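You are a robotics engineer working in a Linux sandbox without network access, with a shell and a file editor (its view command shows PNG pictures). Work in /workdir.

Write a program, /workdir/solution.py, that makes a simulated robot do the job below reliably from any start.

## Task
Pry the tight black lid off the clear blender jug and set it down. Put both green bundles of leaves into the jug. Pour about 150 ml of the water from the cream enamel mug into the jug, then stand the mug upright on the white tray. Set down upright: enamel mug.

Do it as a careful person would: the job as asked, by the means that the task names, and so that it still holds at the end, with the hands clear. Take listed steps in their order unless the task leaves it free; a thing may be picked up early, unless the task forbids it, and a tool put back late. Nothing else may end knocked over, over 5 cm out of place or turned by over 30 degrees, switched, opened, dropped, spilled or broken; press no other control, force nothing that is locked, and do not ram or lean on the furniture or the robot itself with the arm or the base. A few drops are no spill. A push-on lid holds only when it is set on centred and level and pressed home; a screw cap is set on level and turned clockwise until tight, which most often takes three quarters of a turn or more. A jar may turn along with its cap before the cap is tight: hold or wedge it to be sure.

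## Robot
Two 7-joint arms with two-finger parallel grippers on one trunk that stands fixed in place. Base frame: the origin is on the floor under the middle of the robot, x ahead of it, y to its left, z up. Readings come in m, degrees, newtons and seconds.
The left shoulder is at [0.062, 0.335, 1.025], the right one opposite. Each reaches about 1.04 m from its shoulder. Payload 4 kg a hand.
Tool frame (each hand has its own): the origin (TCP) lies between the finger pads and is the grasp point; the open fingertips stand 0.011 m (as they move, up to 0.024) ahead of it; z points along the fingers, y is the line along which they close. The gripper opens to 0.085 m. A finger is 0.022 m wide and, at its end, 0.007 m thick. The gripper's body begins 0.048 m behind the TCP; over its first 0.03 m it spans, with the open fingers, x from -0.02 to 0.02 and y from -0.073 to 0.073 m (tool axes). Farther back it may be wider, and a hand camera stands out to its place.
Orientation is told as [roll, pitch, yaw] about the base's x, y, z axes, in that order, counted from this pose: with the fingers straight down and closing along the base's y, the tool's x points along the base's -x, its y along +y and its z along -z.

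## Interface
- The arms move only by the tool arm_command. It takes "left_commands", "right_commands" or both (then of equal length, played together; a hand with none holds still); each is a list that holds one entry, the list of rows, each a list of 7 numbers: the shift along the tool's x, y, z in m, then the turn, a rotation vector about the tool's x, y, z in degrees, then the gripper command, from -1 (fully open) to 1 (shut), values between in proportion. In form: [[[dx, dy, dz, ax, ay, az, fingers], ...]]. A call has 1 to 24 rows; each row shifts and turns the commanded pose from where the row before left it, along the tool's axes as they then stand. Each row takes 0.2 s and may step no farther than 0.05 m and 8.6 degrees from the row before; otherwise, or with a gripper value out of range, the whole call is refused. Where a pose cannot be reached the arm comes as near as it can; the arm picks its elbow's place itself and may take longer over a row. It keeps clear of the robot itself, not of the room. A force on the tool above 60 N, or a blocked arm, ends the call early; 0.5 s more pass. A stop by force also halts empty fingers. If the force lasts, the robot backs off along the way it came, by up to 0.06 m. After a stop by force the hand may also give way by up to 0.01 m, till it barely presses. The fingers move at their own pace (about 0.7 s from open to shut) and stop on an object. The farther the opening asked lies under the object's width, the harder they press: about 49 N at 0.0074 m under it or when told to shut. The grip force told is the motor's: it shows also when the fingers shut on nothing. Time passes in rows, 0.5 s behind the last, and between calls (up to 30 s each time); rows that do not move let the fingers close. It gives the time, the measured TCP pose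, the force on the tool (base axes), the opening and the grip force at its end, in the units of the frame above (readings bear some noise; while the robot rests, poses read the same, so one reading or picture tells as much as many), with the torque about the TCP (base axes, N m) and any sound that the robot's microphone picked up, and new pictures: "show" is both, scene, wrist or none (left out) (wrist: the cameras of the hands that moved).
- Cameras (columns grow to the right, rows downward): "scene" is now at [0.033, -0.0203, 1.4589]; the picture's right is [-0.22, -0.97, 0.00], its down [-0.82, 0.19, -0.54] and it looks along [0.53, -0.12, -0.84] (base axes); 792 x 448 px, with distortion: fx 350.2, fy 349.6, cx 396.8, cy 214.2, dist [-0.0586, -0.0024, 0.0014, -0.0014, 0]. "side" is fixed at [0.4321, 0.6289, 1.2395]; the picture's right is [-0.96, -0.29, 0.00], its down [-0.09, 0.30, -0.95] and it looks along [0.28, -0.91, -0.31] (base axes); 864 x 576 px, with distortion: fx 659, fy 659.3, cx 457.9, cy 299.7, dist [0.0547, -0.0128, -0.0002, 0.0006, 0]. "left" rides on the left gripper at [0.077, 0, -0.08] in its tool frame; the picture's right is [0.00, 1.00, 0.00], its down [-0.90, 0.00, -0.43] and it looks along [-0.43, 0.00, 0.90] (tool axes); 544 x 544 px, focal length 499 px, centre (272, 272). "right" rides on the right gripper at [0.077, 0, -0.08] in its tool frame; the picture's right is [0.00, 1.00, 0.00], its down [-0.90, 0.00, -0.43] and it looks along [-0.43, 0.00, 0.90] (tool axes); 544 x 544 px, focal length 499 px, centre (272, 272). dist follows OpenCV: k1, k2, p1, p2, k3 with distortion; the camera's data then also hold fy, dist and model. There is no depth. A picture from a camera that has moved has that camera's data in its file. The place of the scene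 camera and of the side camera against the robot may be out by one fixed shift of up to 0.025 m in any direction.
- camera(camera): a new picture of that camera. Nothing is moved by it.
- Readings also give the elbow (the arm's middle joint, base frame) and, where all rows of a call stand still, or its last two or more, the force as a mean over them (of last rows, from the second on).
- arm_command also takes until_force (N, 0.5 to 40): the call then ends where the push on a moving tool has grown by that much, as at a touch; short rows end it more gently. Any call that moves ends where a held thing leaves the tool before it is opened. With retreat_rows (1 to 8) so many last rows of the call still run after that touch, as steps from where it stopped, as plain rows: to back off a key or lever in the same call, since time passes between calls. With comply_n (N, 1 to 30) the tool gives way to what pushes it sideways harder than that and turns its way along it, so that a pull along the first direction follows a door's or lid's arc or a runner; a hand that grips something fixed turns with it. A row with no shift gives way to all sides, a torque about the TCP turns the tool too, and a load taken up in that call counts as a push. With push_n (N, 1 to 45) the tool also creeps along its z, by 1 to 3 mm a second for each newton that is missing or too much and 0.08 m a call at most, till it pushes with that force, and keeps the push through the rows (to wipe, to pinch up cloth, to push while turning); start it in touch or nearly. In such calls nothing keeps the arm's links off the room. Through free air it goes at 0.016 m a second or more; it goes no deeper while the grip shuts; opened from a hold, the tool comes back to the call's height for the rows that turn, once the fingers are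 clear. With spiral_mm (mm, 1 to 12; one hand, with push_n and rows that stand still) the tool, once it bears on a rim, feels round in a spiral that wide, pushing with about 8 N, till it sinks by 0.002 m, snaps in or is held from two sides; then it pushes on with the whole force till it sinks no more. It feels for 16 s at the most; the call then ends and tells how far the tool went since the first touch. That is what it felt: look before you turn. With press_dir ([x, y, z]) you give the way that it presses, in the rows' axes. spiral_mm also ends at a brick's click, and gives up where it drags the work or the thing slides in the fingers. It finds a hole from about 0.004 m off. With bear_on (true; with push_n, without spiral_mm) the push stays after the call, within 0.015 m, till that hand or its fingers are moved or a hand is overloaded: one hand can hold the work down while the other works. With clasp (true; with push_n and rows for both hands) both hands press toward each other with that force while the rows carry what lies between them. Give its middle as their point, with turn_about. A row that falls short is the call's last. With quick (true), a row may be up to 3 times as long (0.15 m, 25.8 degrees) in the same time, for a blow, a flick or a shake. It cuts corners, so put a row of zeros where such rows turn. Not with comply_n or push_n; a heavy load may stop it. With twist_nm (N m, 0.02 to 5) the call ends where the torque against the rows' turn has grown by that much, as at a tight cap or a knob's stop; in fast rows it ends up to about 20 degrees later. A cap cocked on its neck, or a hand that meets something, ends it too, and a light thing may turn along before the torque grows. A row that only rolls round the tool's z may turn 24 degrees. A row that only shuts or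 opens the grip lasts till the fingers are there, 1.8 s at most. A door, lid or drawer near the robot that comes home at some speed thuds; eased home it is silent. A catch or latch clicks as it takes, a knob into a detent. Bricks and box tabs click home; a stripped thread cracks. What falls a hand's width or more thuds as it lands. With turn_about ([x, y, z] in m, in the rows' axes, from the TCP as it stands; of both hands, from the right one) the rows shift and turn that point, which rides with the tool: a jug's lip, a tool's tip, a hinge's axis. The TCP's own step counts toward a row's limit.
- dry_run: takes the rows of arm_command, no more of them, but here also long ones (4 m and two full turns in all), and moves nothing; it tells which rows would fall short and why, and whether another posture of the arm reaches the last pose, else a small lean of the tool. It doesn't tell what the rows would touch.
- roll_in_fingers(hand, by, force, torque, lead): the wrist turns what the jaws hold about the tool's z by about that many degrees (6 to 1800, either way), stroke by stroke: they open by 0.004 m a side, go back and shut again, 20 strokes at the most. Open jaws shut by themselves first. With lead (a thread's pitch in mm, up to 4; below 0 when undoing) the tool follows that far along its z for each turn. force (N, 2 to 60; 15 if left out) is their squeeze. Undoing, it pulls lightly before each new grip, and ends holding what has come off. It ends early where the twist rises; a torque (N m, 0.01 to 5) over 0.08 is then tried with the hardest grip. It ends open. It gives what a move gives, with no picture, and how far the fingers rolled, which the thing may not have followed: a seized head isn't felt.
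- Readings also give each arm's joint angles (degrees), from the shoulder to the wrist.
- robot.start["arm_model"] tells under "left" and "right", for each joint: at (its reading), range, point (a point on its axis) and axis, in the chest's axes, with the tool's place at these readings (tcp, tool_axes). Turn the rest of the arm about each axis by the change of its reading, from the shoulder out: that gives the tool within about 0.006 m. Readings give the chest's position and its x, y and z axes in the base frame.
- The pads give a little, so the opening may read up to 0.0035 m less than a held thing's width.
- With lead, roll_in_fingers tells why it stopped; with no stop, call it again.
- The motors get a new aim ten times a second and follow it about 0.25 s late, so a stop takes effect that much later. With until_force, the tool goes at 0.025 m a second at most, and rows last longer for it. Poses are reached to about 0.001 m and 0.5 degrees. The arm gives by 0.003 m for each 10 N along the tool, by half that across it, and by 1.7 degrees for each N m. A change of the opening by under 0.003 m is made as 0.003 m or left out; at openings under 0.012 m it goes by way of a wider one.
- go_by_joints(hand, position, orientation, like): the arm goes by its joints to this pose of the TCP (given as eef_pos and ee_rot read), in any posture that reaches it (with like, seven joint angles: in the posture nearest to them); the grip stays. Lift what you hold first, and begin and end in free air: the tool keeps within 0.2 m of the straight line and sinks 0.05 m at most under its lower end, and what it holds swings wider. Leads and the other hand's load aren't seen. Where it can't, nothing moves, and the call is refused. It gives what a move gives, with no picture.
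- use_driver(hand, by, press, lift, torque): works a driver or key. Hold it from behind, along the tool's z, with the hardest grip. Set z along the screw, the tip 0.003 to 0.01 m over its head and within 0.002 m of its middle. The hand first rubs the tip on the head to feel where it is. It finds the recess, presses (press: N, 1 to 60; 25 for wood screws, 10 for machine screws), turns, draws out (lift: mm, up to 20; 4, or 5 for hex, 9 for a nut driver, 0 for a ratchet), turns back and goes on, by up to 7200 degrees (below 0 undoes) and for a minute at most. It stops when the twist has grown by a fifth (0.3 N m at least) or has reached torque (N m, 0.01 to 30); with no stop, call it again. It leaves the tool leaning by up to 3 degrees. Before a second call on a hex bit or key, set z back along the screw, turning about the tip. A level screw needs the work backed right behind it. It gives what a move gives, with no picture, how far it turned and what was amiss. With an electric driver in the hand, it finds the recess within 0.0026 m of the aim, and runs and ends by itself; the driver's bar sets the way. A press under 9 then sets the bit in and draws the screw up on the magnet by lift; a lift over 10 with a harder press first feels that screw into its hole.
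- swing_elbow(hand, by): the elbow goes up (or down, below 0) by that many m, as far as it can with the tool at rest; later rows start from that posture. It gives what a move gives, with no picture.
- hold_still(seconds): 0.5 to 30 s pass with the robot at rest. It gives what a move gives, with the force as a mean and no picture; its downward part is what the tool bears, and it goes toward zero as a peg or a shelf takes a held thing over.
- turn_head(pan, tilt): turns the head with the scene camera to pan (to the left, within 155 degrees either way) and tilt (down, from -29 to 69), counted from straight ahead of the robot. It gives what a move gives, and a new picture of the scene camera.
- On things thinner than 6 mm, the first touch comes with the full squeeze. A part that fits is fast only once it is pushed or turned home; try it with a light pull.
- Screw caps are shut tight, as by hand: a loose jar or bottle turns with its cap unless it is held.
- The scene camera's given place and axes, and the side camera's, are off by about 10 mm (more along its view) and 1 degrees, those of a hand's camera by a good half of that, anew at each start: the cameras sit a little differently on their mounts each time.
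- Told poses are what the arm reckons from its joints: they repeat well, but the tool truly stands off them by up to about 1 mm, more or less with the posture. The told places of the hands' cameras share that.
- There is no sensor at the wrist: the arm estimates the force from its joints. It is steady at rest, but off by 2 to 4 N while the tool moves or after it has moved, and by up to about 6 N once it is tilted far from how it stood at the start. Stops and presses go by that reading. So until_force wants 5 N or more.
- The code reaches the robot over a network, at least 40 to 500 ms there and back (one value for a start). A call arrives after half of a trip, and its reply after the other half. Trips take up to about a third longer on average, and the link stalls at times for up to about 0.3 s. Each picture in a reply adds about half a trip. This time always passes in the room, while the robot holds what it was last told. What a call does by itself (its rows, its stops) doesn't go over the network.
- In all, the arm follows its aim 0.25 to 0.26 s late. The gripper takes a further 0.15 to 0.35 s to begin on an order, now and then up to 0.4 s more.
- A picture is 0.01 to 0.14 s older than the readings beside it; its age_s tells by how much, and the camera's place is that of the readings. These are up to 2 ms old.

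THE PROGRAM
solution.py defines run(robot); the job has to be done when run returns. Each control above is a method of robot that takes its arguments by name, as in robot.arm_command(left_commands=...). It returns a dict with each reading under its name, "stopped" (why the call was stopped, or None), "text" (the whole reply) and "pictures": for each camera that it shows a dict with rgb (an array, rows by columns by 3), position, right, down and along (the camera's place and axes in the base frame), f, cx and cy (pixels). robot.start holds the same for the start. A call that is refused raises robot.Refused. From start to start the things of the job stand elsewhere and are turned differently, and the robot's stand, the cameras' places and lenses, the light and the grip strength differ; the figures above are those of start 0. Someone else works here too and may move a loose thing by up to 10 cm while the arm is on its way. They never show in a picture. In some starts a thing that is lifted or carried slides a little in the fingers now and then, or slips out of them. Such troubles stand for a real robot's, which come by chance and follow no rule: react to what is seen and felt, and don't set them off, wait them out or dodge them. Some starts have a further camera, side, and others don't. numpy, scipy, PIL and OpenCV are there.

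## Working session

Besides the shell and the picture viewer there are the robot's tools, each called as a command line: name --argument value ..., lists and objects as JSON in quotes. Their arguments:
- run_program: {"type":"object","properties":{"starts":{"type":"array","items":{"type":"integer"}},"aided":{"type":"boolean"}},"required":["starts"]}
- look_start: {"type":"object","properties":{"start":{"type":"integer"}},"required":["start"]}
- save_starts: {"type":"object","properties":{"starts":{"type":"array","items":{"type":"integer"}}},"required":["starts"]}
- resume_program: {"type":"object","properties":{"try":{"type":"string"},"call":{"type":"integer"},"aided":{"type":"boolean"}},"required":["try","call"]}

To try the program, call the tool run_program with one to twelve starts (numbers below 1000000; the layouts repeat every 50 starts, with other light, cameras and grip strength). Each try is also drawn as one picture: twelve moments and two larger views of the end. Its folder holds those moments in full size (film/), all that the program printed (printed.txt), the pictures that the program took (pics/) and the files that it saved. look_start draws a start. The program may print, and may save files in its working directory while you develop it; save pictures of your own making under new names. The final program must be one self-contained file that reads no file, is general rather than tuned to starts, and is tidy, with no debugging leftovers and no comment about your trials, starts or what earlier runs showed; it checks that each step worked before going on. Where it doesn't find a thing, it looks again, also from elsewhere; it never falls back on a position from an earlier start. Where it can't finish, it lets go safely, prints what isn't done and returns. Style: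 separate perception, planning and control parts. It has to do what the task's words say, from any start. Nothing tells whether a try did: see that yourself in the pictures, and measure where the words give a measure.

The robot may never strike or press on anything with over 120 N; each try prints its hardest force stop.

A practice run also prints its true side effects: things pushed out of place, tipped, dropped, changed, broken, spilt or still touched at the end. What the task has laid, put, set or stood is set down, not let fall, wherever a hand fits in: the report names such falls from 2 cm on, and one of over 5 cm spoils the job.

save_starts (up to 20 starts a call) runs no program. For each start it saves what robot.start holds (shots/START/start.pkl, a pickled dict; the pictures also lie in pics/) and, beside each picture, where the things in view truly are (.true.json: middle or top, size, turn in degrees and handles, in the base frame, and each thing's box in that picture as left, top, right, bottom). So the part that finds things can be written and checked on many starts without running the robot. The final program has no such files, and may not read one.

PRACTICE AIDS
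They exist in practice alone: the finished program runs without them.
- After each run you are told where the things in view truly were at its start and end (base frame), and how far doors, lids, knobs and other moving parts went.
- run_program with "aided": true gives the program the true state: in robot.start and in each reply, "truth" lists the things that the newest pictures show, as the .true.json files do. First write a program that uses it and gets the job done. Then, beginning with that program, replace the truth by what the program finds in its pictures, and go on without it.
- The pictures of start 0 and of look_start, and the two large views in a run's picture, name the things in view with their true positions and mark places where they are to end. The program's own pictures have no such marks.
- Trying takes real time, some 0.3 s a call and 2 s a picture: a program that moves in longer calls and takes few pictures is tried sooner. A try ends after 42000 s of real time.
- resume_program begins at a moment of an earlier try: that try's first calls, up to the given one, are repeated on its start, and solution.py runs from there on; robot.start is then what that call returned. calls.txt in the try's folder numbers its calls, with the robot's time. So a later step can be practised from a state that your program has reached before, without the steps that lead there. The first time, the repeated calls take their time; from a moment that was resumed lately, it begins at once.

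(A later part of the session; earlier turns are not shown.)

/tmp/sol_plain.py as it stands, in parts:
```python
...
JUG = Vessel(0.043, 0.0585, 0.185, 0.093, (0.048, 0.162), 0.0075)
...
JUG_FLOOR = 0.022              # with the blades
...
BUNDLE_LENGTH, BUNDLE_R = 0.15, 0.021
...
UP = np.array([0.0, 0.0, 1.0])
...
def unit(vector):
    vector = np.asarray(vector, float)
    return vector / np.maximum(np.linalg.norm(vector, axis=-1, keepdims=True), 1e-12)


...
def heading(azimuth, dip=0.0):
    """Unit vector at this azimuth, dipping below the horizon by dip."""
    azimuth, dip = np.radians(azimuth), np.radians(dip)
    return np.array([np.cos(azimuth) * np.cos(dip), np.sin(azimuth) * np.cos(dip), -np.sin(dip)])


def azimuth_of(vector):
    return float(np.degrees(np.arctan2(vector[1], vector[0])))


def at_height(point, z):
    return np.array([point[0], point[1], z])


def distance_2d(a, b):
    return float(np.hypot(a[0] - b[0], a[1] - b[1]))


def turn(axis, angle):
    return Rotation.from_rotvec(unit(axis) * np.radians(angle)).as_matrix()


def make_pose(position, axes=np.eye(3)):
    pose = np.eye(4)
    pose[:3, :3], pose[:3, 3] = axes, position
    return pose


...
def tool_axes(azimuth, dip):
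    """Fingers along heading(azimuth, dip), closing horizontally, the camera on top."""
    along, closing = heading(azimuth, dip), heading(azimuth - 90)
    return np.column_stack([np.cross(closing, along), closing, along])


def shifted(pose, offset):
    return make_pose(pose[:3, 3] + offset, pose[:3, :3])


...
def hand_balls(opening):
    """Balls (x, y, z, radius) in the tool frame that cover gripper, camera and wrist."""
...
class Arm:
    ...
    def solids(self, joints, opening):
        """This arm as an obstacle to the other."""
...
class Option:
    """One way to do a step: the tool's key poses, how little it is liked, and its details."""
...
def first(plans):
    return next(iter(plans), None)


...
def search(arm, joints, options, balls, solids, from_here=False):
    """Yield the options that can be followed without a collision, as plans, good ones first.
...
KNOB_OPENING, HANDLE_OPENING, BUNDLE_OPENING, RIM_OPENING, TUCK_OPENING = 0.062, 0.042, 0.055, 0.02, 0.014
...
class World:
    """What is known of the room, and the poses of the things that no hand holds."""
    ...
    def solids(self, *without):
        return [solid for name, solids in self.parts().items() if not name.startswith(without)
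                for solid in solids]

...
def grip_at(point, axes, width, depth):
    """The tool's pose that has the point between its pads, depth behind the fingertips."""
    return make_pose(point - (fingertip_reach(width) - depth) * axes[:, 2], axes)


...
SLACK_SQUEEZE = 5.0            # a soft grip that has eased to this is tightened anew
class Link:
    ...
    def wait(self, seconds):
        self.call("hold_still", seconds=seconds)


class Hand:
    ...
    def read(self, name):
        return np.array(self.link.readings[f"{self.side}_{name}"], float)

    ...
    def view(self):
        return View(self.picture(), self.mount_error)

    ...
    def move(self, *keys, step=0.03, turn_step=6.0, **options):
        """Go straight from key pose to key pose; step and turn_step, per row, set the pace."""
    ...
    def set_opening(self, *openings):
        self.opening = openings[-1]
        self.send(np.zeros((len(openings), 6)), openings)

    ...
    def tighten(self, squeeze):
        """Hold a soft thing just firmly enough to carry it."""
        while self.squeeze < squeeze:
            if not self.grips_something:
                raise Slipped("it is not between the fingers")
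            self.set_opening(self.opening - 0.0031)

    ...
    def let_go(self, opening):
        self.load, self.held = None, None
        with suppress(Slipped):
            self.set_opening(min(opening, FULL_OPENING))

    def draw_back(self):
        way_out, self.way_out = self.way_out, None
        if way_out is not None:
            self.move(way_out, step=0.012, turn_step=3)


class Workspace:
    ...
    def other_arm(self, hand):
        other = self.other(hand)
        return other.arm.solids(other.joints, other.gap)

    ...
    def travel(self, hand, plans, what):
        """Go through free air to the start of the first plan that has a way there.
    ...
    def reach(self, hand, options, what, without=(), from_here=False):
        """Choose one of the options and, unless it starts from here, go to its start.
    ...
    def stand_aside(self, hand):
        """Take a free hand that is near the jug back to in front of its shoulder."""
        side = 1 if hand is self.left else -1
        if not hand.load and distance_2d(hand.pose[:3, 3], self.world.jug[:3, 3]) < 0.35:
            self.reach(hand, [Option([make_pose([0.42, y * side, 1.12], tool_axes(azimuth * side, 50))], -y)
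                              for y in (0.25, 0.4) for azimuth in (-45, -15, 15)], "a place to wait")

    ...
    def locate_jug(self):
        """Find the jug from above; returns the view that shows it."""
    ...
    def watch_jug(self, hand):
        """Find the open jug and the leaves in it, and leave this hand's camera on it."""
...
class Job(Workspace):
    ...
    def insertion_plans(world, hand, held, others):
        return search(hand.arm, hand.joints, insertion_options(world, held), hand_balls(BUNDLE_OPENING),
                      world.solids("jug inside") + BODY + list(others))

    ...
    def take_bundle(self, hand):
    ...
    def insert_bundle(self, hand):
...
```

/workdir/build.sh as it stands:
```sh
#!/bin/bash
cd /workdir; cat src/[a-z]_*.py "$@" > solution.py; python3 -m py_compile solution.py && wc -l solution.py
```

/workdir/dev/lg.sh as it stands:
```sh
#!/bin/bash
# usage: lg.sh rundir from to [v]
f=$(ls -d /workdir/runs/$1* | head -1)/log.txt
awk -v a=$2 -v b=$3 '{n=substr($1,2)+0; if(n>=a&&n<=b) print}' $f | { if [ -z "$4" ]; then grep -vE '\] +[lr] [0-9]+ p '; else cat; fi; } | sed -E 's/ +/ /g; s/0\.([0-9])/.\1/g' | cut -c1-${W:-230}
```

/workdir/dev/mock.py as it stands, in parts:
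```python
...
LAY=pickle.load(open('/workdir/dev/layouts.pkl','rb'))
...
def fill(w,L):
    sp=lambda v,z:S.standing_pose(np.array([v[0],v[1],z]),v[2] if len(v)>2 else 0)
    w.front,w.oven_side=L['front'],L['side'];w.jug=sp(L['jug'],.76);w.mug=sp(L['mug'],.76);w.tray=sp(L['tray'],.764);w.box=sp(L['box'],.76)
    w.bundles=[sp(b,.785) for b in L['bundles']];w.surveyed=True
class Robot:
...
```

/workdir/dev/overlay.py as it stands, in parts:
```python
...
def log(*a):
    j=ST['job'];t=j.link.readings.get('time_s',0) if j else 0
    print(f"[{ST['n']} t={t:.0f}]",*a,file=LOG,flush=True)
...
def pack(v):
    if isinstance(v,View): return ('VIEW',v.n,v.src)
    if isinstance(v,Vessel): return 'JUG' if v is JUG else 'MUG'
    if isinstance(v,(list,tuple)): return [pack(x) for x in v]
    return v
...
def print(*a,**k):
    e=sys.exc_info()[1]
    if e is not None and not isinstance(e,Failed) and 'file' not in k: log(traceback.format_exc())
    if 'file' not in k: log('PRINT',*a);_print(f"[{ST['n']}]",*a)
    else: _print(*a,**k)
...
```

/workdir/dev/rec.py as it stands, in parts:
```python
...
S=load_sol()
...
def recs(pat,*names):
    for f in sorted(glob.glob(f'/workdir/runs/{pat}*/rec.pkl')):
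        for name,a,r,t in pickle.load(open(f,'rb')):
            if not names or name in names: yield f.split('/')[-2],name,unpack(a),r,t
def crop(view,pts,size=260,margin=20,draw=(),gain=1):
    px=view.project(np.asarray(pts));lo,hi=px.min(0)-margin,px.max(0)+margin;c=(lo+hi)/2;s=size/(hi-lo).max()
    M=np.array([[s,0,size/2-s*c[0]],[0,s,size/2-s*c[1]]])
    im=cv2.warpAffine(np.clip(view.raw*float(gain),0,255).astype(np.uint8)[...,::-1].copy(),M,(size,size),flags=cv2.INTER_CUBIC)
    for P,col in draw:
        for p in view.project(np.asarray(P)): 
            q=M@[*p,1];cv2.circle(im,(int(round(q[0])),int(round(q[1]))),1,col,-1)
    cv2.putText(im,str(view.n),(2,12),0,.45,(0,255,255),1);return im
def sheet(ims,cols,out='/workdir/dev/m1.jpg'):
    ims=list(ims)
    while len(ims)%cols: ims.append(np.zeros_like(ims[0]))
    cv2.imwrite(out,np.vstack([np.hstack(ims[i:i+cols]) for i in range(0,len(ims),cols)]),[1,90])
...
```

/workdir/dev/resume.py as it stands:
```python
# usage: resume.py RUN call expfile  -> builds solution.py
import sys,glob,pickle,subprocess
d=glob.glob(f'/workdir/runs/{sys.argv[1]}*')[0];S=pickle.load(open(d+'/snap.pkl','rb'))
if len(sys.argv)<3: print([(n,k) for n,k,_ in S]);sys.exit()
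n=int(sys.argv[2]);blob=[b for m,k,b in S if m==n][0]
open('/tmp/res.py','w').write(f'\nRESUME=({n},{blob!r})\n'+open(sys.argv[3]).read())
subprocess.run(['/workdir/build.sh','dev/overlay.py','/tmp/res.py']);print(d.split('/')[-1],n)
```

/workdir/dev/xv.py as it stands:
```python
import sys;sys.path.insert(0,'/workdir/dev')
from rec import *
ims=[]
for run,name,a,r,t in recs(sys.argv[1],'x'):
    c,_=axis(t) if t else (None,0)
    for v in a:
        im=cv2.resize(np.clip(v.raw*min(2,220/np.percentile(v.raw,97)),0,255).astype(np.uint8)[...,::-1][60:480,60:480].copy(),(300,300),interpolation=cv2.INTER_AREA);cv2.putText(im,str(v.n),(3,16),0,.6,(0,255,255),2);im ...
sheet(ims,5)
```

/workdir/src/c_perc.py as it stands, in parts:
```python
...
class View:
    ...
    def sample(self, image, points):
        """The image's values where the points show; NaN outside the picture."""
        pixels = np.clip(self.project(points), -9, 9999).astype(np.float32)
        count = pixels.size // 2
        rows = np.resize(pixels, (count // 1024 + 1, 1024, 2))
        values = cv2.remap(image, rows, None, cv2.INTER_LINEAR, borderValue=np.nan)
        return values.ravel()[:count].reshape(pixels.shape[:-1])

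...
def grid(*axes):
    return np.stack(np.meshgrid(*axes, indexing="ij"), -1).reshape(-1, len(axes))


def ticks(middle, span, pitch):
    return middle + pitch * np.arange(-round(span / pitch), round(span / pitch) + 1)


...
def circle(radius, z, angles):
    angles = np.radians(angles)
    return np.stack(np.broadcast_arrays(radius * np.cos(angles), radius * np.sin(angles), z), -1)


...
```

```bash
cd /workdir; W=170 bash dev/lg.sh 034_start15 120 170 v; python3 dev/xv.py 034_start15
```

```text
[124 t=261] == take_bundle
[125 t=263] l 1 p [.6128 .0342 .9779] F [-2.2, -.2, -.6] open .0550 gap .0551 .1 
[126 t=266] travel [left, a bundle] -> plan c=1.25 [P(.604,.053,.865 x@-67 z@-88/32), P(.596,.014,.792 x@-67 z@-88/32)] q=[ 2. 54. 0. 87. -70. 64. 123.] [P(.601,-.029,.78
[127 t=266] find_bundles [view127, [ .601 -.029 .785], [.15, .15]] -> [[ .601 -.025 -82. ]]
[128 t=270] l 17 p [.5963 .0147 .7914] F [-.7, -.4, -4.1] open .0550 gap .0551 .1 
[129 t=271] l 1 p [.5962 .0148 .7915] F [-.6, -1.0, -3.2] open .0495 gap .05 .1 
[130 t=273] l 2 p [.5962 .0148 .7915] F [-.6, -1.0, -3.2] open .0487 gap .049 .0 
[131 t=274] l 2 p [.5962 .0148 .7915] F [-.6, -1.1, -3.3] open .0479 gap .0479 .0 
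[132 t=276] l 2 p [.5962 .0148 .7915] F [-.6, -1.1, -3.1] open .0471 gap .0469 .1 
[133 t=277] l 2 p [.5962 .0148 .7915] F [-.6, -1.1, -3.2] open .0463 gap .0459 .1 
[134 t=278] l 2 p [.5961 .0148 .7915] F [-.7, -1.1, -3.2] open .0455 gap .0459 .1 
[135 t=280] l 2 p [.5961 .0148 .7915] F [-.8, -1.0, -3.1] open .0447 gap .0449 .8 
[136 t=282] l 2 p [.5961 .0148 .7915] F [-.7, -.9, -3.2] open .0439 gap .0445 1.7 
[137 t=283] l 1 p [.5961 .0149 .7916] F [-.7, -.9, -2.8] open .0408 gap .0432 9.3 
[138 t=284] TRUTH bundle [ .602 -.032 .817 -79. 17. ]
[138 t=284] l 6 p [.5962 .0146 .8216] F [-4.0, -.1, -2.0] open .0408 gap .0432 9.6 
[139 t=287] TRUTH bundle [ .61 .007 .901 -79. 17. ]
[139 t=287] l 8 p [.6039 .054 .9054] F [-1.6, -.3, -2.6] open .0408 gap .0432 9.2 
[140 t=290] TRUTH bundle [ .657 -.025 1.007 -109. 70. ]
[141 t=292] TRUTH bundle [ .671 -.142 1.164 -95. 90. ]
[142 t=296] TRUTH bundle [ .64 -.192 1.036 -136. 90. ]
[142 t=296] travel [left, the jug's mouth] -> plan c=3.11 [P(.636,-.191,1.083 x@165 z@-15/57), P(.621,-.188,.981 x@165 z@-15/57)] q=[ 49. 50. -0. 32. 19. 71. 144.] .068 c
[142 t=296] top_z .068
[144 t=298] TRUTH bundle [ .635 -.191 1.001 -135. 90. ]
[144 t=298] l 7 p [ .6312 -.1897 1.0491] F [-.7, -.5, -.6] open .0408 gap .0432 9.1 
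[146 t=301] TRUTH bundle [ .631 -.19 .967 -135. 90. ]
[146 t=301] l 7 p [ .6266 -.1885 1.0147] F [-3.2, -.6, .5] open .0408 gap .0432 9.5 
[148 t=303] TRUTH bundle [ .631 -.19 .934 -36. 99. ]
[148 t=303] l 7 p [ .6229 -.1875 .9809] F [-2.0, .4, -.9] open .0408 gap .0432 8.7 
[150 t=304] TRUTH bundle [ .644 -.187 .894 -48. 106. ]
[150 t=304] l 1 p [ .6227 -.1876 .9812] F [-2.4, .1, -.6] open .0550 gap .0551 .1 
[152 t=308] l 9 p [ .6365 -.1905 1.083 ] F [-1.4, -1.0, -2.3] open .0550 gap .0551 .1 
[153 t=308] cpu total 1.9389893440000001
```

View /workdir/dev/m1.jpg

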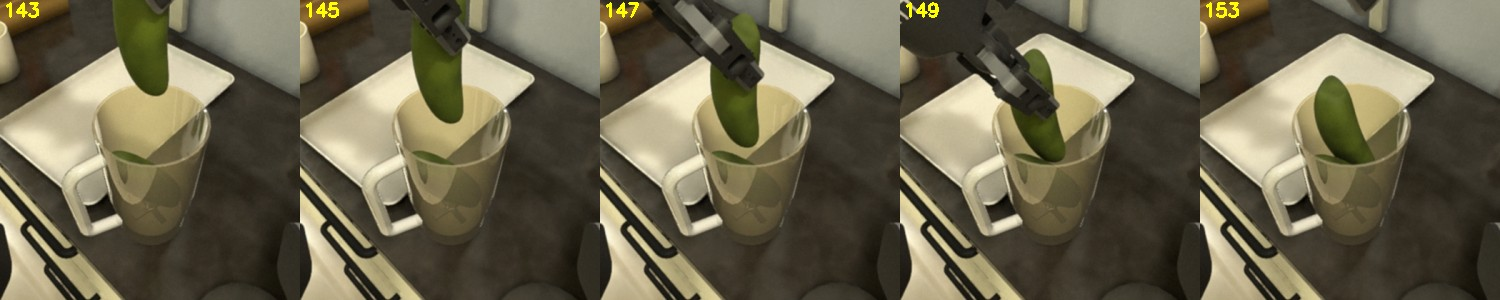

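```bash
cd /workdir; cat > dev/x4.py <<'EOF'

def insertion_options(world, held):
    options=[]
    for azimuth, top_z in itertools.product(range(-120, 121, 15), np.arange(0.01, 0.11, 0.008)):
        outward=heading(azimuth)
        hanging = np.column_stack([-UP, heading(azimuth - 90), -heading(azimuth)])
        mouth = make_pose(world.jug[:3, 3] + JUG.height * UP, turn(np.cross(UP, outward), TILT) @ hanging)
        above = shifted(mouth, R0 * outward + (BUNDLE_LENGTH / 2 + 0.02) * UP)
        deep = shifted(mouth, R0 * outward + (top_z - BUNDLE_LENGTH / 2) * UP)
        options.append(Option([pose @ np.linalg.inv(held) for pose in (above, deep)], 25 * top_z,(azimuth,top_z)))
    return options
def experiment(job):
    hand,world=job.left,job.world
    plans = job.insertion_plans(world, hand, hand.held, job.other_arm(hand))
    plan = job.travel(hand, plans, "the jug's mouth");above, deep =plan.keys;log('top_z',plan.detail,world.jug[:3,3])
    hand.tighten(SLACK_SQUEEZE);v=[]
    hand.way_out = above
    hand.move(deep, step=0.005, until_force=6);v.append(job.right.view())
    hand.let_go(BUNDLE_OPENING);job.link.wait(.5);hand.draw_back();v.append(job.right.view())
    job.stand_aside(hand);v.append(job.locate_jug())
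    REC.append(('x',pack(v),None,{}))
EOF
(echo "TILT=8;R0=.02"; cat dev/x4.py) > /tmp/x.py; python3 dev/resume.py 029_start15 105 /tmp/x.py
for r in runs/02[5-9]_start*; do echo $r $(grep -A14 '== insert_bundle' $r/log.txt | grep -E "mouth|TRUTH bundle" | sed -E 's/.*mouth\] -> plan c=[0-9.]+ \[P\([^)]*\), P\(([^ ]*) x@[-0-9]* z@([-0-9/]*).*/| \1 \2/; s/.*TRUTH bundle//' | tr -s ' ' | sed 's/0\./\./g' | tr '\n' ' ' | sed -E 's/^[^|]*//' | cut -c1-150); done
```

```text
2407 solution.py
029_start15 105
runs/025_start0
runs/025_start1
runs/025_start14
runs/025_start16
runs/025_start18
runs/025_start2
runs/025_start24
runs/025_start26
runs/025_start3
runs/025_start4
runs/025_start6
runs/025_start8
runs/026_start0
runs/026_start14
runs/026_start4
runs/026_start8
runs/027_start0 | .605,-.248,.971 -75/33 [ .607 -.257 .944 -62. 81. ] [ .597 -.227 .841 131. 124. ]
runs/027_start4 | .721,-.380,.970 -45/18 [ .73 -.389 .94 -41. 84. ] [ .698 -.388 .852 17. 108. ] [ .676 -.156 1.053 38. 28. ] [ .741 -.329 1.064 51. 68. ] [ .729
runs/028_start0 | .603,-.230,.955 -60/33 [ .61 -.239 .928 -19. 87. ] [ .624 -.221 .856 28. 98. ] [ .742 -.183 1.025 -155. 88. ] [ .702 -.256 1.089 -138. 104. ] [
runs/028_start14 | .664,-.171,.970 -90/18 [ .663 -.186 .942 -108. 92. ] [ .649 -.179 .854 -8. 72. ] [ .703 -.053 1.012 55. 41. ] [ .685 -.093 1.078 32. 41. ] [ .6
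runs/028_start4 | .720,-.380,.970 -45/18 [ .728 -.388 .941 -7. 88. ] [ .695 -.379 .847 146. 113. ] [ .782 -.043 .905 93. 2. ] [ .774 -.319 1.056 63. 44. ] [ .725
runs/028_start8 | .661,-.341,.963 -60/33 [ .668 -.352 .934 -23. 92. ] [ .64 -.349 .851 16. 74. ] [ .642 -.335 .844 128. 6. ] [ .858 -.227 .975 73. 55. ] [ .683 -
runs/029_start0 | .606,-.223,.955 -15/33 [ .614 -.224 .927 31. 87. ] [ .616 -.223 .856 47. 87. ] [ .631 -.195 1.055 144. 28. ] [ .572 -.222 1.056 83. 43. ] [ .57
runs/029_start15 | .631,-.225,.955 -90/33 [ .63 -.237 .919 -141. 94. ] [ .626 -.212 .847 -15. 123. ] [ .605 -.054 .988 -6. 11. ] [ .66 -.166 1.051 -14. 66. ] [ .6
runs/029_start18 | .834,.072,.955 -60/33 [ .718 .399 1.309 -59. 47. ] [ .768 .249 1.254 -43. 27. ] [ .787 .204 1.245 -27. 47. ] [ .813 .182 1.229 -17. 73. ] [ .83
runs/029_start2 | .651,-.335,.971 -75/33 [ .653 -.346 .941 -7. 83. ] [ .636 -.317 .847 112. 121. ] [ .649 -.315 .841 87. 124. ] [ .708 -.113 1.075 -122. 65. ] [
runs/029_start21
runs/029_start6
```

resume_program --try "029_start15" --call 105 --aided true

```text
start 15: the program ran to its end; ended at 252 s after 15 calls; force stops 0; side effects: blender jug was pushed out of place; picture: runs/035_start15/film.png
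truly, at the start (base frame, m): blender jug middle [0.692, -0.298, 0.853], turned -109.0 degrees; pandan bundle middle [0.615, -0.027, 0.787], turned -86.0 degrees; pandan bundle middle [0.675, -0.025, 0.783], turned -78.0 degrees; enamel cup middle [0.651, 0.241, 0.805], turned 73.0 degrees; draining tray top [0.752, -0.017, 0.764], turned -86.0 degrees; pandan tea box middle [0.655, -0.565, 1.197], turned 0.0 degrees; oven door middle [0.608, -0.746, 0.981], turned to 0.0 degrees (shut 0.0, open 88.0)
truly, at the end (base frame, m): blender jug middle [0.608, -0.207, 0.853], turned 170.0 degrees; pandan bundle middle [0.605, -0.031, 0.787], turned -80.0 degrees; pandan bundle middle [0.624, -0.233, 0.851], turned 11.0 degrees; enamel cup middle [0.651, 0.241, 0.805], turned 73.0 degrees; draining tray top [0.752, -0.017, 0.764], turned -86.0 degrees; pandan tea box middle [0.655, -0.565, 1.197], turned 0.0 degrees; blender rotor middle [0.632, -0.211, 0.783], turned to 1.0 degrees (shut 0.0, open 360.0); blender lid middle [0.593, -0.394, 0.778], turned 141.0 degrees; waffle maker cord middle [0.898, -0.469, 0.942]; waffle maker socket switch middle [0.97, -0.331, 0.926], turned to -7.0 degrees (shut -7.0, open 7.0); waffle maker plug middle [0.968, -0.3, 0.901], turned -90.0 degrees
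truly, parts that move: oven door turns from 0 (shut) to 88 (open) degrees: 0 at the start, 0 to 0 on the way, 0 at the end; oven heat dial turns from 0 (shut) to 270 (open) degrees: 0 at the start, 0 to 0 on the way, 0 at the end; oven timer turns from 0 (shut) to 270 (open) degrees: 0 at the start, 0 to 0 on the way, 0 at the end; blender rotor turns from 0 (shut) to 360 (open) degrees: -0 at the start, -0 to 1 on the way, 1 at the end; waffle maker socket switch turns from -7 (shut) to 7 (open) degrees: -7 at the start, -7 to -7 on the way, -7 at the end; oven socket switch turns from -7 (shut) to 7 (open) degrees: 7 at the start, 7 to 7 on the way, 7 at the end; sideboard top drawer slides from 0 (shut) to 280 (open) mm: 0 at the start, 0 to 0 on the way, 0 at the end; sideboard middle drawer slides from 0 (shut) to 280 (open) mm: 0 at the start, 0 to 0 on the way, 0 at the end
```

```bash
cd /workdir; W=170 bash dev/lg.sh 035_start15 100 170 | grep -E "TRUTH|top_z"; python3 dev/resume.py 029_start2 122 /tmp/x.py
```

```text
[106 t=218] TRUTH bundle [ .667 -.13 1.039 -17. 23. ]
[107 t=222] TRUTH bundle [ .678 -.224 1.135 5. 22. ]
[108 t=225] TRUTH bundle [ .629 -.234 1.033 141. 90. ]
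[108 t=225] top_z (-90, np.float64(.06600000000000002)) [ .6306 -.2119 .76 ]
[109 t=230] TRUTH bundle [ .63 -.233 .93 140. 90. ]
[111 t=231] TRUTH bundle [ .624 -.233 .851 11. 73. ]
2407 solution.py
029_start2 122
```

resume_program --try "029_start2" --call 122 --aided true

```text
start 2: the program ran to its end; ended at 260 s after 12 calls; force stops 0; side effects: blender jug was pushed out of place; picture: runs/036_start2/film.png
truly, at the start (base frame, m): blender jug middle [0.857, -0.468, 0.853], turned 91.0 degrees; pandan bundle middle [0.732, 0.008, 0.787], turned -163.0 degrees; pandan bundle middle [0.747, -0.05, 0.783], turned -155.0 degrees; enamel cup middle [0.684, 0.152, 0.805], turned 0.0 degrees; draining tray top [0.772, -0.123, 0.764], turned -163.0 degrees
truly, at the end (base frame, m): blender jug middle [0.638, -0.298, 0.853], turned 113.0 degrees; pandan bundle middle [0.732, 0.008, 0.787], turned -163.0 degrees; pandan bundle middle [0.647, -0.314, 0.845], turned 25.0 degrees; enamel cup middle [0.684, 0.152, 0.805], turned 0.0 degrees; draining tray top [0.772, -0.123, 0.764], turned -163.0 degrees; pandan tea box middle [0.705, -0.615, 1.197], turned 0.0 degrees; blender rotor middle [0.647, -0.32, 0.783], turned to -0.5 degrees (shut 0.0, open 360.0); waffle maker cord middle [0.948, -0.519, 0.942]; waffle maker middle [0.825, -0.73, 1.204], turned -90.0 degrees; blender lid middle [0.82, -0.224, 0.782], turned 110.0 degrees; waffle maker lid middle [0.828, -0.73, 1.251], turned to -0.0 degrees (shut 0.0, open 95.0); waffle maker socket switch middle [1.02, -0.381, 0.926], turned to -7.0 degrees (shut -7.0, open 7.0)
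truly, parts that move: oven door turns from 0 (shut) to 88 (open) degrees: 0 at the start, 0 to 0 on the way, 0 at the end; oven heat dial turns from 0 (shut) to 270 (open) degrees: 0 at the start, 0 to 0 on the way, 0 at the end; waffle maker socket switch turns from -7 (shut) to 7 (open) degrees: -7 at the start, -7 to -7 on the way, -7 at the end; oven socket switch turns from -7 (shut) to 7 (open) degrees: 7 at the start, 7 to 7 on the way, 7 at the end; waffle maker lid turns from 0 (shut) to 95 (open) degrees: -0 at the start, -0 to -0 on the way, -0 at the end; blender rotor turns from 0 (shut) to 360 (open) degrees: 0 at the start, -0.5 to 0 on the way, -0.5 at the end; sideboard top drawer slides from 0 (shut) to 280 (open) mm: 0 at the start, 0 to 0 on the way, 0 at the end; sideboard middle drawer slides from 0 (shut) to 280 (open) mm: 0 at the start, 0 to 0 on the way, 0 at the end
```

```bash
cd /workdir; W=170 bash dev/lg.sh 036_start2 100 170 | grep -E "TRUTH|top_z"; python3 dev/xv.py '03[56]_start'
```

```text
[123 t=237] TRUTH bundle [ .678 -.259 1.134 -149. 77. ]
[124 t=239] TRUTH bundle [ .739 -.331 1.139 -149. 101. ]
[125 t=242] TRUTH bundle [ .66 -.34 1.036 -55. 78. ]
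[125 t=242] top_z (-60, np.float64(.07400000000000001)) [ .6462 -.3184 .76 ]
[126 t=247] TRUTH bundle [ .659 -.342 .937 -51. 77. ]
[128 t=248] TRUTH bundle [ .647 -.314 .845 25. 57. ]
```

View /workdir/dev/m1.jpg

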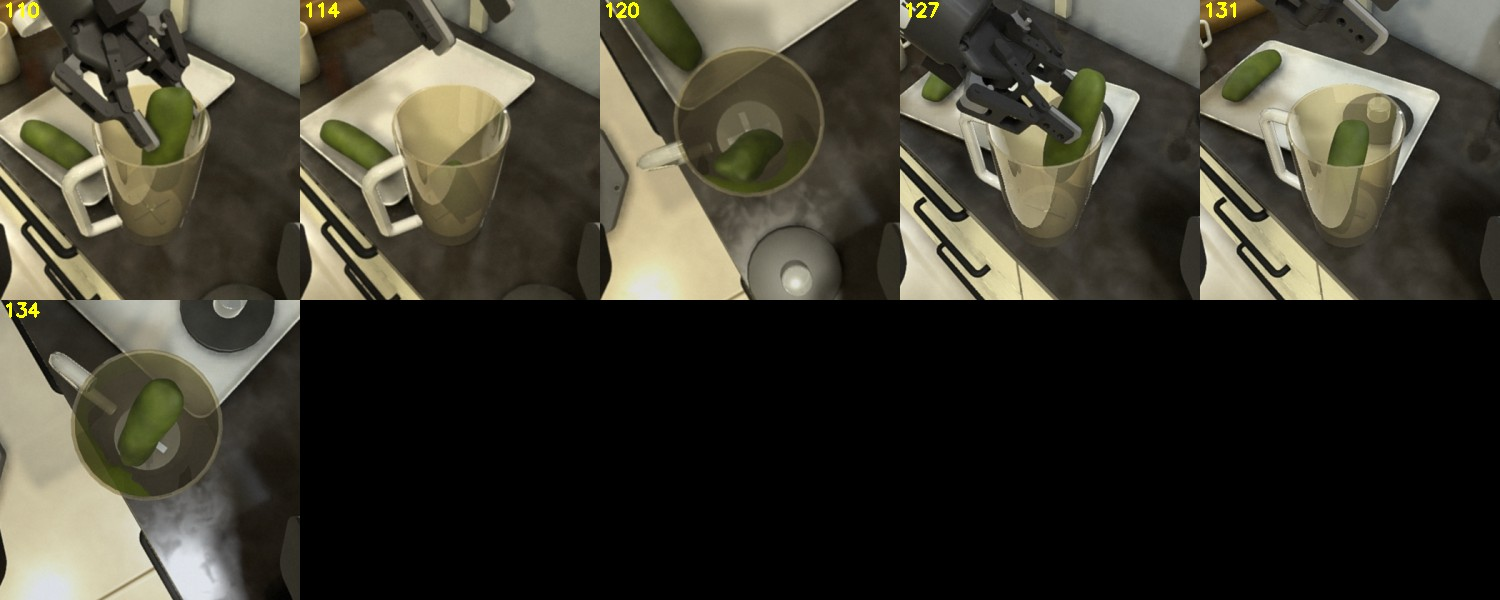

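```bash
cd /workdir; cat >> src/c_perc.py <<'EOF'


def find_leaning_bundle(view, jug):
    """The middles of the lower and upper end of a lone bundle in the jug, by its outline from above."""
    trials = grid([0.01, 0.021], np.arange(0, 360, 10), np.arange(0, 360, 10))
    feet, tops = circle(trials[:, 0], JUG_FLOOR + 0.008, trials[:, 1]), circle(0.034, 0, trials[:, 2])
    tops[:, 2] = feet[:, 2] + np.sqrt(0.11 ** 2 - np.sum((tops - feet)[:, :2] ** 2, axis=1))
    lines = np.linspace(feet, tops, 7, axis=1) + jug[:3, 3] - view.eye
    spots = grid(*[ticks(0, 0.08, 0.004)] * 2, [JUG.height / 2]) + jug[:3, 3]
    green, rays = np.nan_to_num(view.sample(view.leaf, spots)) - 0.5, unit(spots - view.eye)
    covered = np.zeros((len(lines), len(rays)), bool)
    for centres in np.swapaxes(lines, 0, 1):
        covered |= np.sum(centres ** 2, axis=1, keepdims=True) - (centres @ rays.T) ** 2 < 0.018 ** 2
    return lines[np.argmax(covered @ green), [0, -1]] + view.eye
EOF
cat > dev/lean.py <<'EOF'
import sys;sys.path.insert(0,'/workdir/dev')
from rec import *
import time
ims=[];seen=set()
for pat in sys.argv[1].split(','):
  for run,name,a,r,t in recs(pat,'find_leaves'):
    if len(a)==2: a=[*a[0],a[1]]
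    jug=a[-1];B=np.array(t['bundles']);inj=B[(np.hypot(*(B[:,:2]-jug[:2,3]).T)<.035)&(B[:,2]<.87)]
    if not 800<len(r)<3600 or run in seen or not len(inj): continue
    seen.add(run);t0=time.time()
    e=S.find_leaning_bundle(a[0],jug);m=e.mean(0)-jug[:3,3]
    print(run,'mid',(1000*m).round(),'true',(1000*(inj[-1,:3]-jug[:3,3])).round(),'foot',round(S.azimuth_of(e[0]-jug[:3,3])),'top',round(S.azimuth_of(e[1]-jug[:3,3])),'%.2fs'%(time.time()-t0))
    c=np.vstack([S.circle(S.JUG.rim_r,z,np.arange(0,360,30))+jug[:3,3] for z in(0.185,0.1)])
    ims.append(crop(a[0],c,200,5,[(np.linspace(*e,12),(0,0,255)),(e[1]+S.circle(.018,0,np.arange(0,360,15)),(0,255,255))],1.5))
sheet(ims,7)
EOF
python3 dev/lean.py '02[3-9]_'
```

```text
027_start0 mid [-3.  6. 78.] true [-2.  4. 81.] foot -40 top 130 0.11s
027_start4 mid [ 4.  6. 78.] true [11. 23. 91.] foot -100 top 70 0.08s
028_start0 mid [21. -3. 83.] true [28. -3. 96.] foot -40 top 0 0.09s
028_start14 mid [-14. -16.  82.] true [-16. -17.  94.] foot -80 top -160 0.08s
028_start4 mid [-15. -10.  81.] true [-17.  -9.  87.] foot -80 top 180 0.08s
028_start8 mid [-13.  -2.  79.] true [-12.  -5.  84.] foot -80 top 150 0.08s
029_start0 mid [26. -5. 84.] true [22. -3. 96.] foot -30 top 0 0.08s
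029_start15 mid [-8. -2. 78.] true [-5. -0. 87.] foot -30 top 170 0.08s
029_start18 mid [-6.  3. 78.] true [-8.  4. 80.] foot -50 top 140 0.08s
029_start2 mid [ 0.  7. 78.] true [ 3.  3. 81.] foot -90 top 90 0.08s
```

View /workdir/dev/m1.jpg

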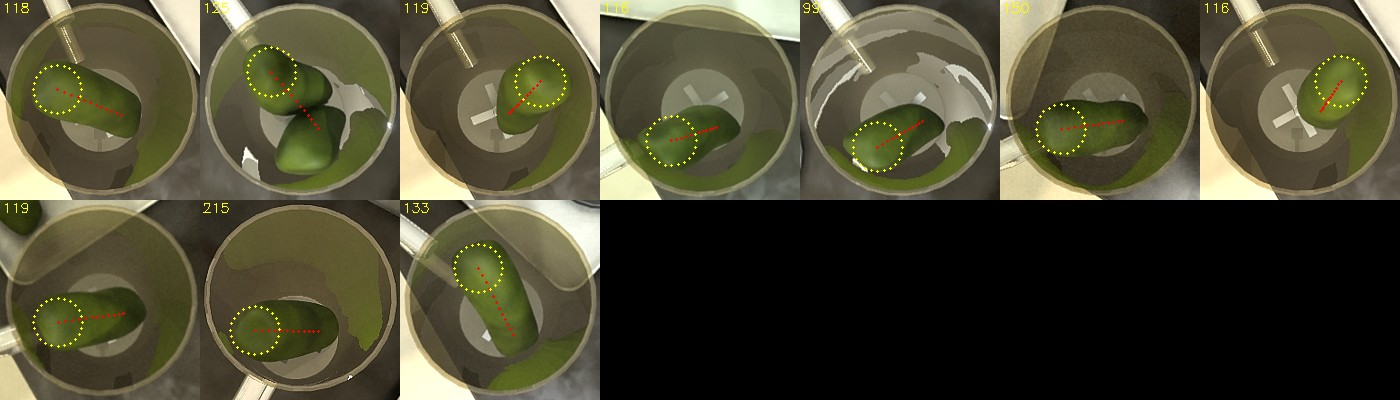

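```bash
cd /workdir; cat > dev/x5.py <<'EOF'

NUDGE_OPENING=0.014
def nudge_options(jug, ends):
    foot, top = (azimuth_of(end - jug[:3, 3]) for end in ends)
    options = []
    for sense, z, radius in itertools.product((1, -1), (0.125, 0.135), (0.033, 0.027)):
        arc = sense * (foot - top) % 360 - ARC
        azimuths = top + sense * np.linspace(-65, arc, 5)
        line = jug[:3, 3] + np.vstack([circle(radius, JUG.height + 0.03, azimuths[0]), circle(radius, z, azimuths),
                                       circle(radius, z, azimuths[-1] - sense * 20), circle(radius, JUG.height + 0.03, azimuths[-1] - sense * 20)])
        options += [Option([grip_at(point, tool_axes(azimuth, dip), NUDGE_OPENING, 0) for point in line],
                           arc / 40 + 30 * (z - 0.125) - 30 * (radius - 0.033) + (88 - dip) / 60,(sense,z,radius,arc))
                    for azimuth, dip in itertools.product(range(-120, 121, 15), (88, 75, 62))]
    return options
def experiment(job):
    hand,world=job.right,job.world
    v=[job.locate_jug()];ends=find_leaning_bundle(v[0],world.jug);log('ends',ends-world.jug[:3,3])
    hand.set_opening(NUDGE_OPENING)
    plan=job.reach(hand,nudge_options(world.jug,ends),'leaves',('jug inside','jug leaves'));log(plan.detail)
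    for k in plan.keys[1:-2]:
        if hand.move(k,step=.004,until_force=5): break
    hand.move(*plan.keys[-2:],step=.008)
    v.append(job.locate_jug());ends=find_leaning_bundle(v[-1],world.jug);log('ends',ends-world.jug[:3,3])
    REC.append(('x',pack(v),None,{}))
EOF
(echo "ARC=130"; cat dev/x5.py) > /tmp/x.py; python3 dev/resume.py 029_start15 121 /tmp/x.py
```

```text
2424 solution.py
029_start15 121
```

resume_program --try "029_start15" --call 121 --aided true

```text
start 15: the program ran to its end; ended at 269 s after 5 calls; force stops 0; side effects: blender jug was pushed out of place; picture: runs/037_start15/film.png
truly, at the start (base frame, m): blender jug middle [0.692, -0.298, 0.853], turned -109.0 degrees; pandan bundle middle [0.615, -0.027, 0.787], turned -86.0 degrees; pandan bundle middle [0.675, -0.025, 0.783], turned -78.0 degrees; enamel cup middle [0.651, 0.241, 0.805], turned 73.0 degrees; draining tray top [0.752, -0.017, 0.764], turned -86.0 degrees; pandan tea box middle [0.655, -0.565, 1.197], turned 0.0 degrees; oven door middle [0.608, -0.746, 0.981], turned to 0.0 degrees (shut 0.0, open 88.0)
truly, at the end (base frame, m): blender jug middle [0.608, -0.207, 0.853], turned 170.0 degrees; pandan bundle middle [0.605, -0.031, 0.787], turned -80.0 degrees; pandan bundle middle [0.623, -0.231, 0.851], turned 6.0 degrees; enamel cup middle [0.651, 0.241, 0.805], turned 73.0 degrees; draining tray top [0.752, -0.017, 0.764], turned -86.0 degrees; pandan tea box middle [0.655, -0.565, 1.197], turned 0.0 degrees; blender rotor middle [0.632, -0.211, 0.783], turned to 0.2 degrees (shut 0.0, open 360.0); blender lid middle [0.593, -0.394, 0.778], turned 141.0 degrees; waffle maker cord middle [0.898, -0.469, 0.942]; waffle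 maker socket switch middle [0.97, -0.331, 0.926], turned to -7.0 degrees (shut -7.0, open 7.0); waffle maker plug middle [0.968, -0.3, 0.901], turned -90.0 degrees
truly, parts that move: oven door turns from 0 (shut) to 88 (open) degrees: 0 at the start, 0 to 0 on the way, 0 at the end; blender rotor turns from 0 (shut) to 360 (open) degrees: 0 at the start, 0 to 0.2 on the way, 0.2 at the end; sideboard top drawer slides from 0 (shut) to 280 (open) mm: 0 at the start, 0 to 0 on the way, 0 at the end; waffle maker socket switch turns from -7 (shut) to 7 (open) degrees: -7 at the start, -7 to -7 on the way, -7 at the end; oven socket switch turns from -7 (shut) to 7 (open) degrees: 7 at the start, 7 to 7 on the way, 7 at the end
[126] CRASH
```

```bash
cd /workdir; W=170 bash dev/lg.sh 037_start15 0 170 v| grep -vE "find_"; python3 dev/resume.py 029_start2 135 /tmp/x.py
```

```text
[122 t=260] TRUTH bundle [ .623 -.231 .851 6. 77. ]
[122 t=260] travel [right, a place to look from] -> plan c=.56 [P(.602,-.261,1.123 x@60 z@60/64)] q=[ -6. 23. 0. 70. -25. 77. 70.] None cpu .0
[123 t=260] ends [[ .0105 -.0182 .03 ]
[124 t=262] r 1 p [ .6024 -.2612 1.1229] F [-.2, -2.0, 1.3] open .0140 gap .0136 .1 
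[126 t=269] travel [left, rest] -> plan c=.24 [P(.240,.900,1.080 x@72 z@72/45)] q=[-73. 13. -0. 102. -2. 19. 2.] None cpu .0
[126 t=269] PRINT CRASH
[126 t=269] cpu total 1.1481705549999999
2424 solution.py
029_start2 135
```

resume_program --try "029_start2" --call 135 --aided true

```text
start 2: the program ran to its end; ended at 276 s after 5 calls; force stops 0; side effects: blender jug was pushed out of place; picture: runs/038_start2/film.png
truly, at the start (base frame, m): blender jug middle [0.857, -0.468, 0.853], turned 91.0 degrees; pandan bundle middle [0.732, 0.008, 0.787], turned -163.0 degrees; pandan bundle middle [0.747, -0.05, 0.783], turned -155.0 degrees; enamel cup middle [0.684, 0.152, 0.805], turned 0.0 degrees; draining tray top [0.772, -0.123, 0.764], turned -163.0 degrees
truly, at the end (base frame, m): blender jug middle [0.638, -0.298, 0.853], turned 113.0 degrees; pandan bundle middle [0.732, 0.008, 0.787], turned -163.0 degrees; pandan bundle middle [0.649, -0.317, 0.844], turned 2.0 degrees; enamel cup middle [0.684, 0.152, 0.805], turned 0.0 degrees; draining tray top [0.772, -0.123, 0.764], turned -163.0 degrees; pandan tea box middle [0.705, -0.615, 1.197], turned 0.0 degrees; blender rotor middle [0.647, -0.32, 0.783], turned to -9.5 degrees (shut 0.0, open 360.0); waffle maker cord middle [0.948, -0.519, 0.942]; waffle maker middle [0.825, -0.73, 1.204], turned -90.0 degrees; blender lid middle [0.82, -0.224, 0.782], turned 110.0 degrees; waffle maker lid middle [0.828, -0.73, 1.251], turned to -0.0 degrees (shut 0.0, open 95.0); waffle maker socket switch middle [1.02, -0.381, 0.926], turned to -7.0 degrees (shut -7.0, open 7.0)
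truly, parts that move: blender rotor turns from 0 (shut) to 360 (open) degrees: -0 at the start, -9.5 to -0 on the way, -9.5 at the end; sideboard top drawer slides from 0 (shut) to 280 (open) mm: 0 at the start, 0 to 0 on the way, 0 at the end; oven door turns from 0 (shut) to 88 (open) degrees: 0 at the start, 0 to 0 on the way, 0 at the end; waffle maker socket switch turns from -7 (shut) to 7 (open) degrees: -7 at the start, -7 to -7 on the way, -7 at the end; waffle maker lid turns from 0 (shut) to 95 (open) degrees: -0 at the start, -0 to -0 on the way, -0 at the end; oven socket switch turns from -7 (shut) to 7 (open) degrees: 7 at the start, 7 to 7 on the way, 7 at the end
[140] CRASH
```

```bash
cd /workdir; W=170 bash dev/lg.sh 038_start2 0 170 v| grep -vE "find_"; python3 dev/xv.py '03[78]_start'
```

```text
[136 t=266] travel [right, a place to look from] -> plan c=.53 [P(.617,-.367,1.123 x@60 z@60/64)] q=[-18. 28. 0. 61. -26. 85. 79.] None cpu .0
[137 t=266] ends [[-.021 0. .03 ]
 [ .0335 .0059 .1254]]
[138 t=269] r 1 p [ .6173 -.3675 1.123 ] F [-.5, -1.0, .7] open .0140 gap .0141 .0 
[140 t=276] travel [left, rest] -> plan c=.25 [P(.240,.900,1.080 x@72 z@72/45)] q=[-73. 13. -0. 103. -2. 19. 2.] None cpu .0
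[140 t=276] PRINT CRASH
[140 t=276] cpu total .9772991969999999Traceback (most recent call last):
  File "/workdir/dev/xv.py", line 8, in <module>
    sheet(ims,5)
    ~~~~~^^^^^^^
  File "/workdir/dev/rec.py", line 30, in sheet
    cv2.imwrite(out,np.vstack([np.hstack(ims[i:i+cols]) for i in range(0,len(ims),cols)]),[1,90])
                    ~~~~~~~~~^^^^^^^^^^^^^^^^^^^^^^^^^^^^^^^^^^^^^^^^^^^^^^^^^^^^^^^^^^^^
    return _nx.concatenate(arrs, 0, dtype=dtype, casting=casting)
           ~~~~~~~~~~~~~~~^^^^^^^^^^^^^^^^^^^^^^^^^^^^^^^^^^^^^^^
ValueError: need at least one array to concatenate
```

View /workdir/dev/m1.jpg

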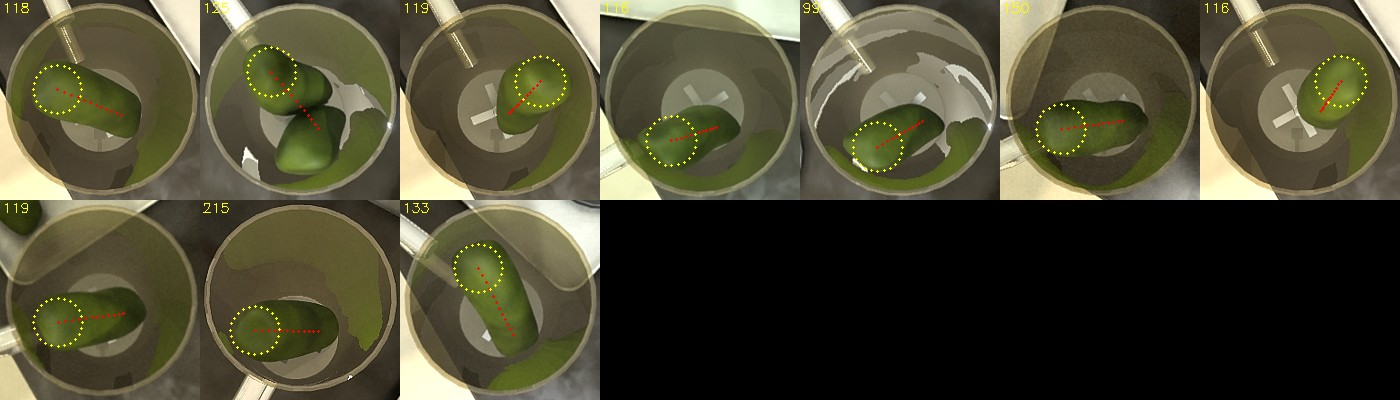

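```bash
cd /workdir; cat > dev/x5a.py <<'EOF'

NUDGE_OPENING=0.006
def nudge_options(jug, ends):
    """Ways for the shut fingers to push a leaning bundle's upper end round the wall, toward its foot."""
    foot, top = (azimuth_of(end - jug[:3, 3]) for end in ends)
    options = []
    for sense, z, dip, flip, follow in itertools.product((1, -1), (0.127, 0.135), (80, 70, 88), (0, 180), (0.5, 0.75, 1)):
        arc = np.linspace(-60, sense * (foot - top) % 360 - ARC, 5)
        stations = [(arc[0], JUG.height + 0.03), *((angle, z) for angle in arc),
                    (arc[-1] - 15, z + 0.01), (arc[-1] - 15, JUG.height + 0.03)]
        keys = [grip_at(jug[:3, 3] + circle(0.031, height, top + sense * angle),
                        tool_axes(top + sense * (follow * angle + (1 - follow) * arc[2]), dip) @ turn(UP, flip),
                        NUDGE_OPENING, 0) for angle, height in stations]
        options.append(Option(keys, arc[-1] / 40 + 50 * (z - 0.127) + follow / 2,(sense,z,dip,flip,follow,arc[-1].round())))
    return options
EOF
cat > dev/t3.py <<'EOF'
import sys;sys.path.insert(0,'/workdir/dev')
from mock import *
S.ARC=130
exec(open('/workdir/dev/x5a.py').read(),S.__dict__)
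for n,(x,y) in ((15,(.631,-.212)),(2,(.647,-.32)),(4,(.712,-.37)),(18,(.82,.08)),(0,(.59,-.22))):
    L=LAY[n];r=Robot(L);w=S.World();fill(w,L);w.lid_on=False;w.jug=S.make_pose([x,y,.76],S.turn(S.UP,150));out=[]
    for a in range(0,360,45):
        ends=w.jug[:3,3]+np.array([S.circle(.021,.03,a+170),S.circle(.034,.125,a)])
        for k in('right','left'):
            p=S.first(S.search(r.arm[k],r.q[k],S.nudge_options(w.jug,ends),S.hand_balls(S.NUDGE_OPENING),w.solids('jug inside')+S.BODY))
            if p: break
        out.append(f'{k[0]}{p.detail[1:5]}'.replace(' ','') if p else '-')
    print(n,*out)
EOF
python3 dev/t3.py
```

```text
15 r(0.127,70,0,1) r(0.127,70,0,1) r(0.127,70,0,1) r(0.127,80,180,1) r(0.127,80,180,1) r(0.127,80,180,1) r(0.127,80,180,1) r(0.127,70,0,0.75)
2 r(0.127,70,0,1) r(0.127,70,0,1) r(0.127,70,0,1) r(0.127,80,180,1) r(0.127,80,180,1) r(0.127,80,180,1) r(0.127,80,180,1) r(0.127,70,180,1)
4 r(0.127,70,0,1) r(0.127,70,0,1) r(0.127,70,180,0.5) r(0.127,88,180,1) r(0.127,88,180,1) r(0.127,88,180,1) r(0.127,88,0,1) r(0.127,70,0,0.5)
18 - - - - - - - -
0 r(0.127,70,0,1) r(0.127,70,0,1) r(0.127,70,0,1) r(0.127,80,0,1) r(0.127,80,180,1) r(0.127,80,180,1) r(0.127,80,180,1) r(0.127,70,180,1)
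```

```bash
cd /workdir; cat > dev/x5.py <<'EOF'

def experiment(job):
    global free_side
    hand,world=job.right,job.world
    job.stand_aside(job.left)
    v=[job.locate_jug()];ends=find_leaning_bundle(v[0],world.jug);log('ends',(ends-world.jug[:3,3]).ravel())
    if distance_2d(ends.mean(0),world.jug[:3,3])<.015:
        hand.set_opening(NUDGE_OPENING)
        plan=job.reach(hand,nudge_options(world.jug,ends),'leaves',('jug inside','jug leaves'));log(plan.detail)
        for k in plan.keys[1:-2]:
            if hand.move(k,step=.005,turn_step=5,until_force=6): break
        hand.move(*plan.keys[-2:],step=.008)
        v.append(job.locate_jug());ends=find_leaning_bundle(v[-1],world.jug);log('ends',(ends-world.jug[:3,3]).ravel())
    side=unit(at_height(world.jug[:3,3]-ends.mean(0),0));free_side=lambda w:side
    job.watch=None;job.watch_jug(hand)
    job.take_bundle(job.left);job.insert_bundle(job.left);v.append(hand.view())
    job.stand_aside(job.left);v.append(job.locate_jug())
    REC.append(('x',pack(v),None,{}))
EOF
(echo "ARC=130"; cat dev/x5a.py dev/x5.py) > /tmp/x.py; python3 dev/resume.py 029_start15 124 /tmp/x.py
```

```text
2433 solution.py
029_start15 124
```

resume_program --try "029_start15" --call 124 --aided true

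```text
start 15: the program ran to its end; ended at 385 s after 51 calls; force stops 0; side effects: blender jug was pushed out of place; picture: runs/039_start15/film.png
truly, at the start (base frame, m): blender jug middle [0.692, -0.298, 0.853], turned -109.0 degrees; pandan bundle middle [0.615, -0.027, 0.787], turned -86.0 degrees; pandan bundle middle [0.675, -0.025, 0.783], turned -78.0 degrees; enamel cup middle [0.651, 0.241, 0.805], turned 73.0 degrees; draining tray top [0.752, -0.017, 0.764], turned -86.0 degrees; pandan tea box middle [0.655, -0.565, 1.197], turned 0.0 degrees; oven door middle [0.608, -0.746, 0.981], turned to 0.0 degrees (shut 0.0, open 88.0)
truly, at the end (base frame, m): blender jug middle [0.6, -0.247, 0.853], turned -137.0 degrees; pandan bundle middle [0.607, -0.212, 0.886], turned 92.0 degrees; pandan bundle middle [0.62, -0.242, 0.846], turned 48.0 degrees; enamel cup middle [0.651, 0.241, 0.805], turned 73.0 degrees; draining tray top [0.752, -0.017, 0.764], turned -86.0 degrees; pandan tea box middle [0.655, -0.565, 1.197], turned 0.0 degrees; blender rotor middle [0.617, -0.231, 0.783], turned to 22.9 degrees (shut 0.0, open 360.0); blender lid middle [0.593, -0.394, 0.778], turned 141.0 degrees; waffle maker cord middle [0.898, -0.469, 0.942]; waffle maker socket switch middle [0.97, -0.331, 0.926], turned to -7.0 degrees (shut -7.0, open 7.0); waffle maker plug middle [0.968, -0.3, 0.901], turned -90.0 degrees
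truly, parts that move: oven door turns from 0 (shut) to 88 (open) degrees: 0 at the start, 0 to 0 on the way, 0 at the end; blender rotor turns from 0 (shut) to 360 (open) degrees: 1.1 at the start, -0.9 to 22.9 on the way, 22.9 at the end; sideboard top drawer slides from 0 (shut) to 280 (open) mm: 0 at the start, 0 to 0 on the way, 0 at the end; waffle maker socket switch turns from -7 (shut) to 7 (open) degrees: -7 at the start, -7 to -7 on the way, -7 at the end; oven socket switch turns from -7 (shut) to 7 (open) degrees: 7 at the start, 7 to 7 on the way, 7 at the end; sideboard middle drawer slides from 0 (shut) to 280 (open) mm: 0 at the start, 0 to 0 on the way, 0 at the end
```

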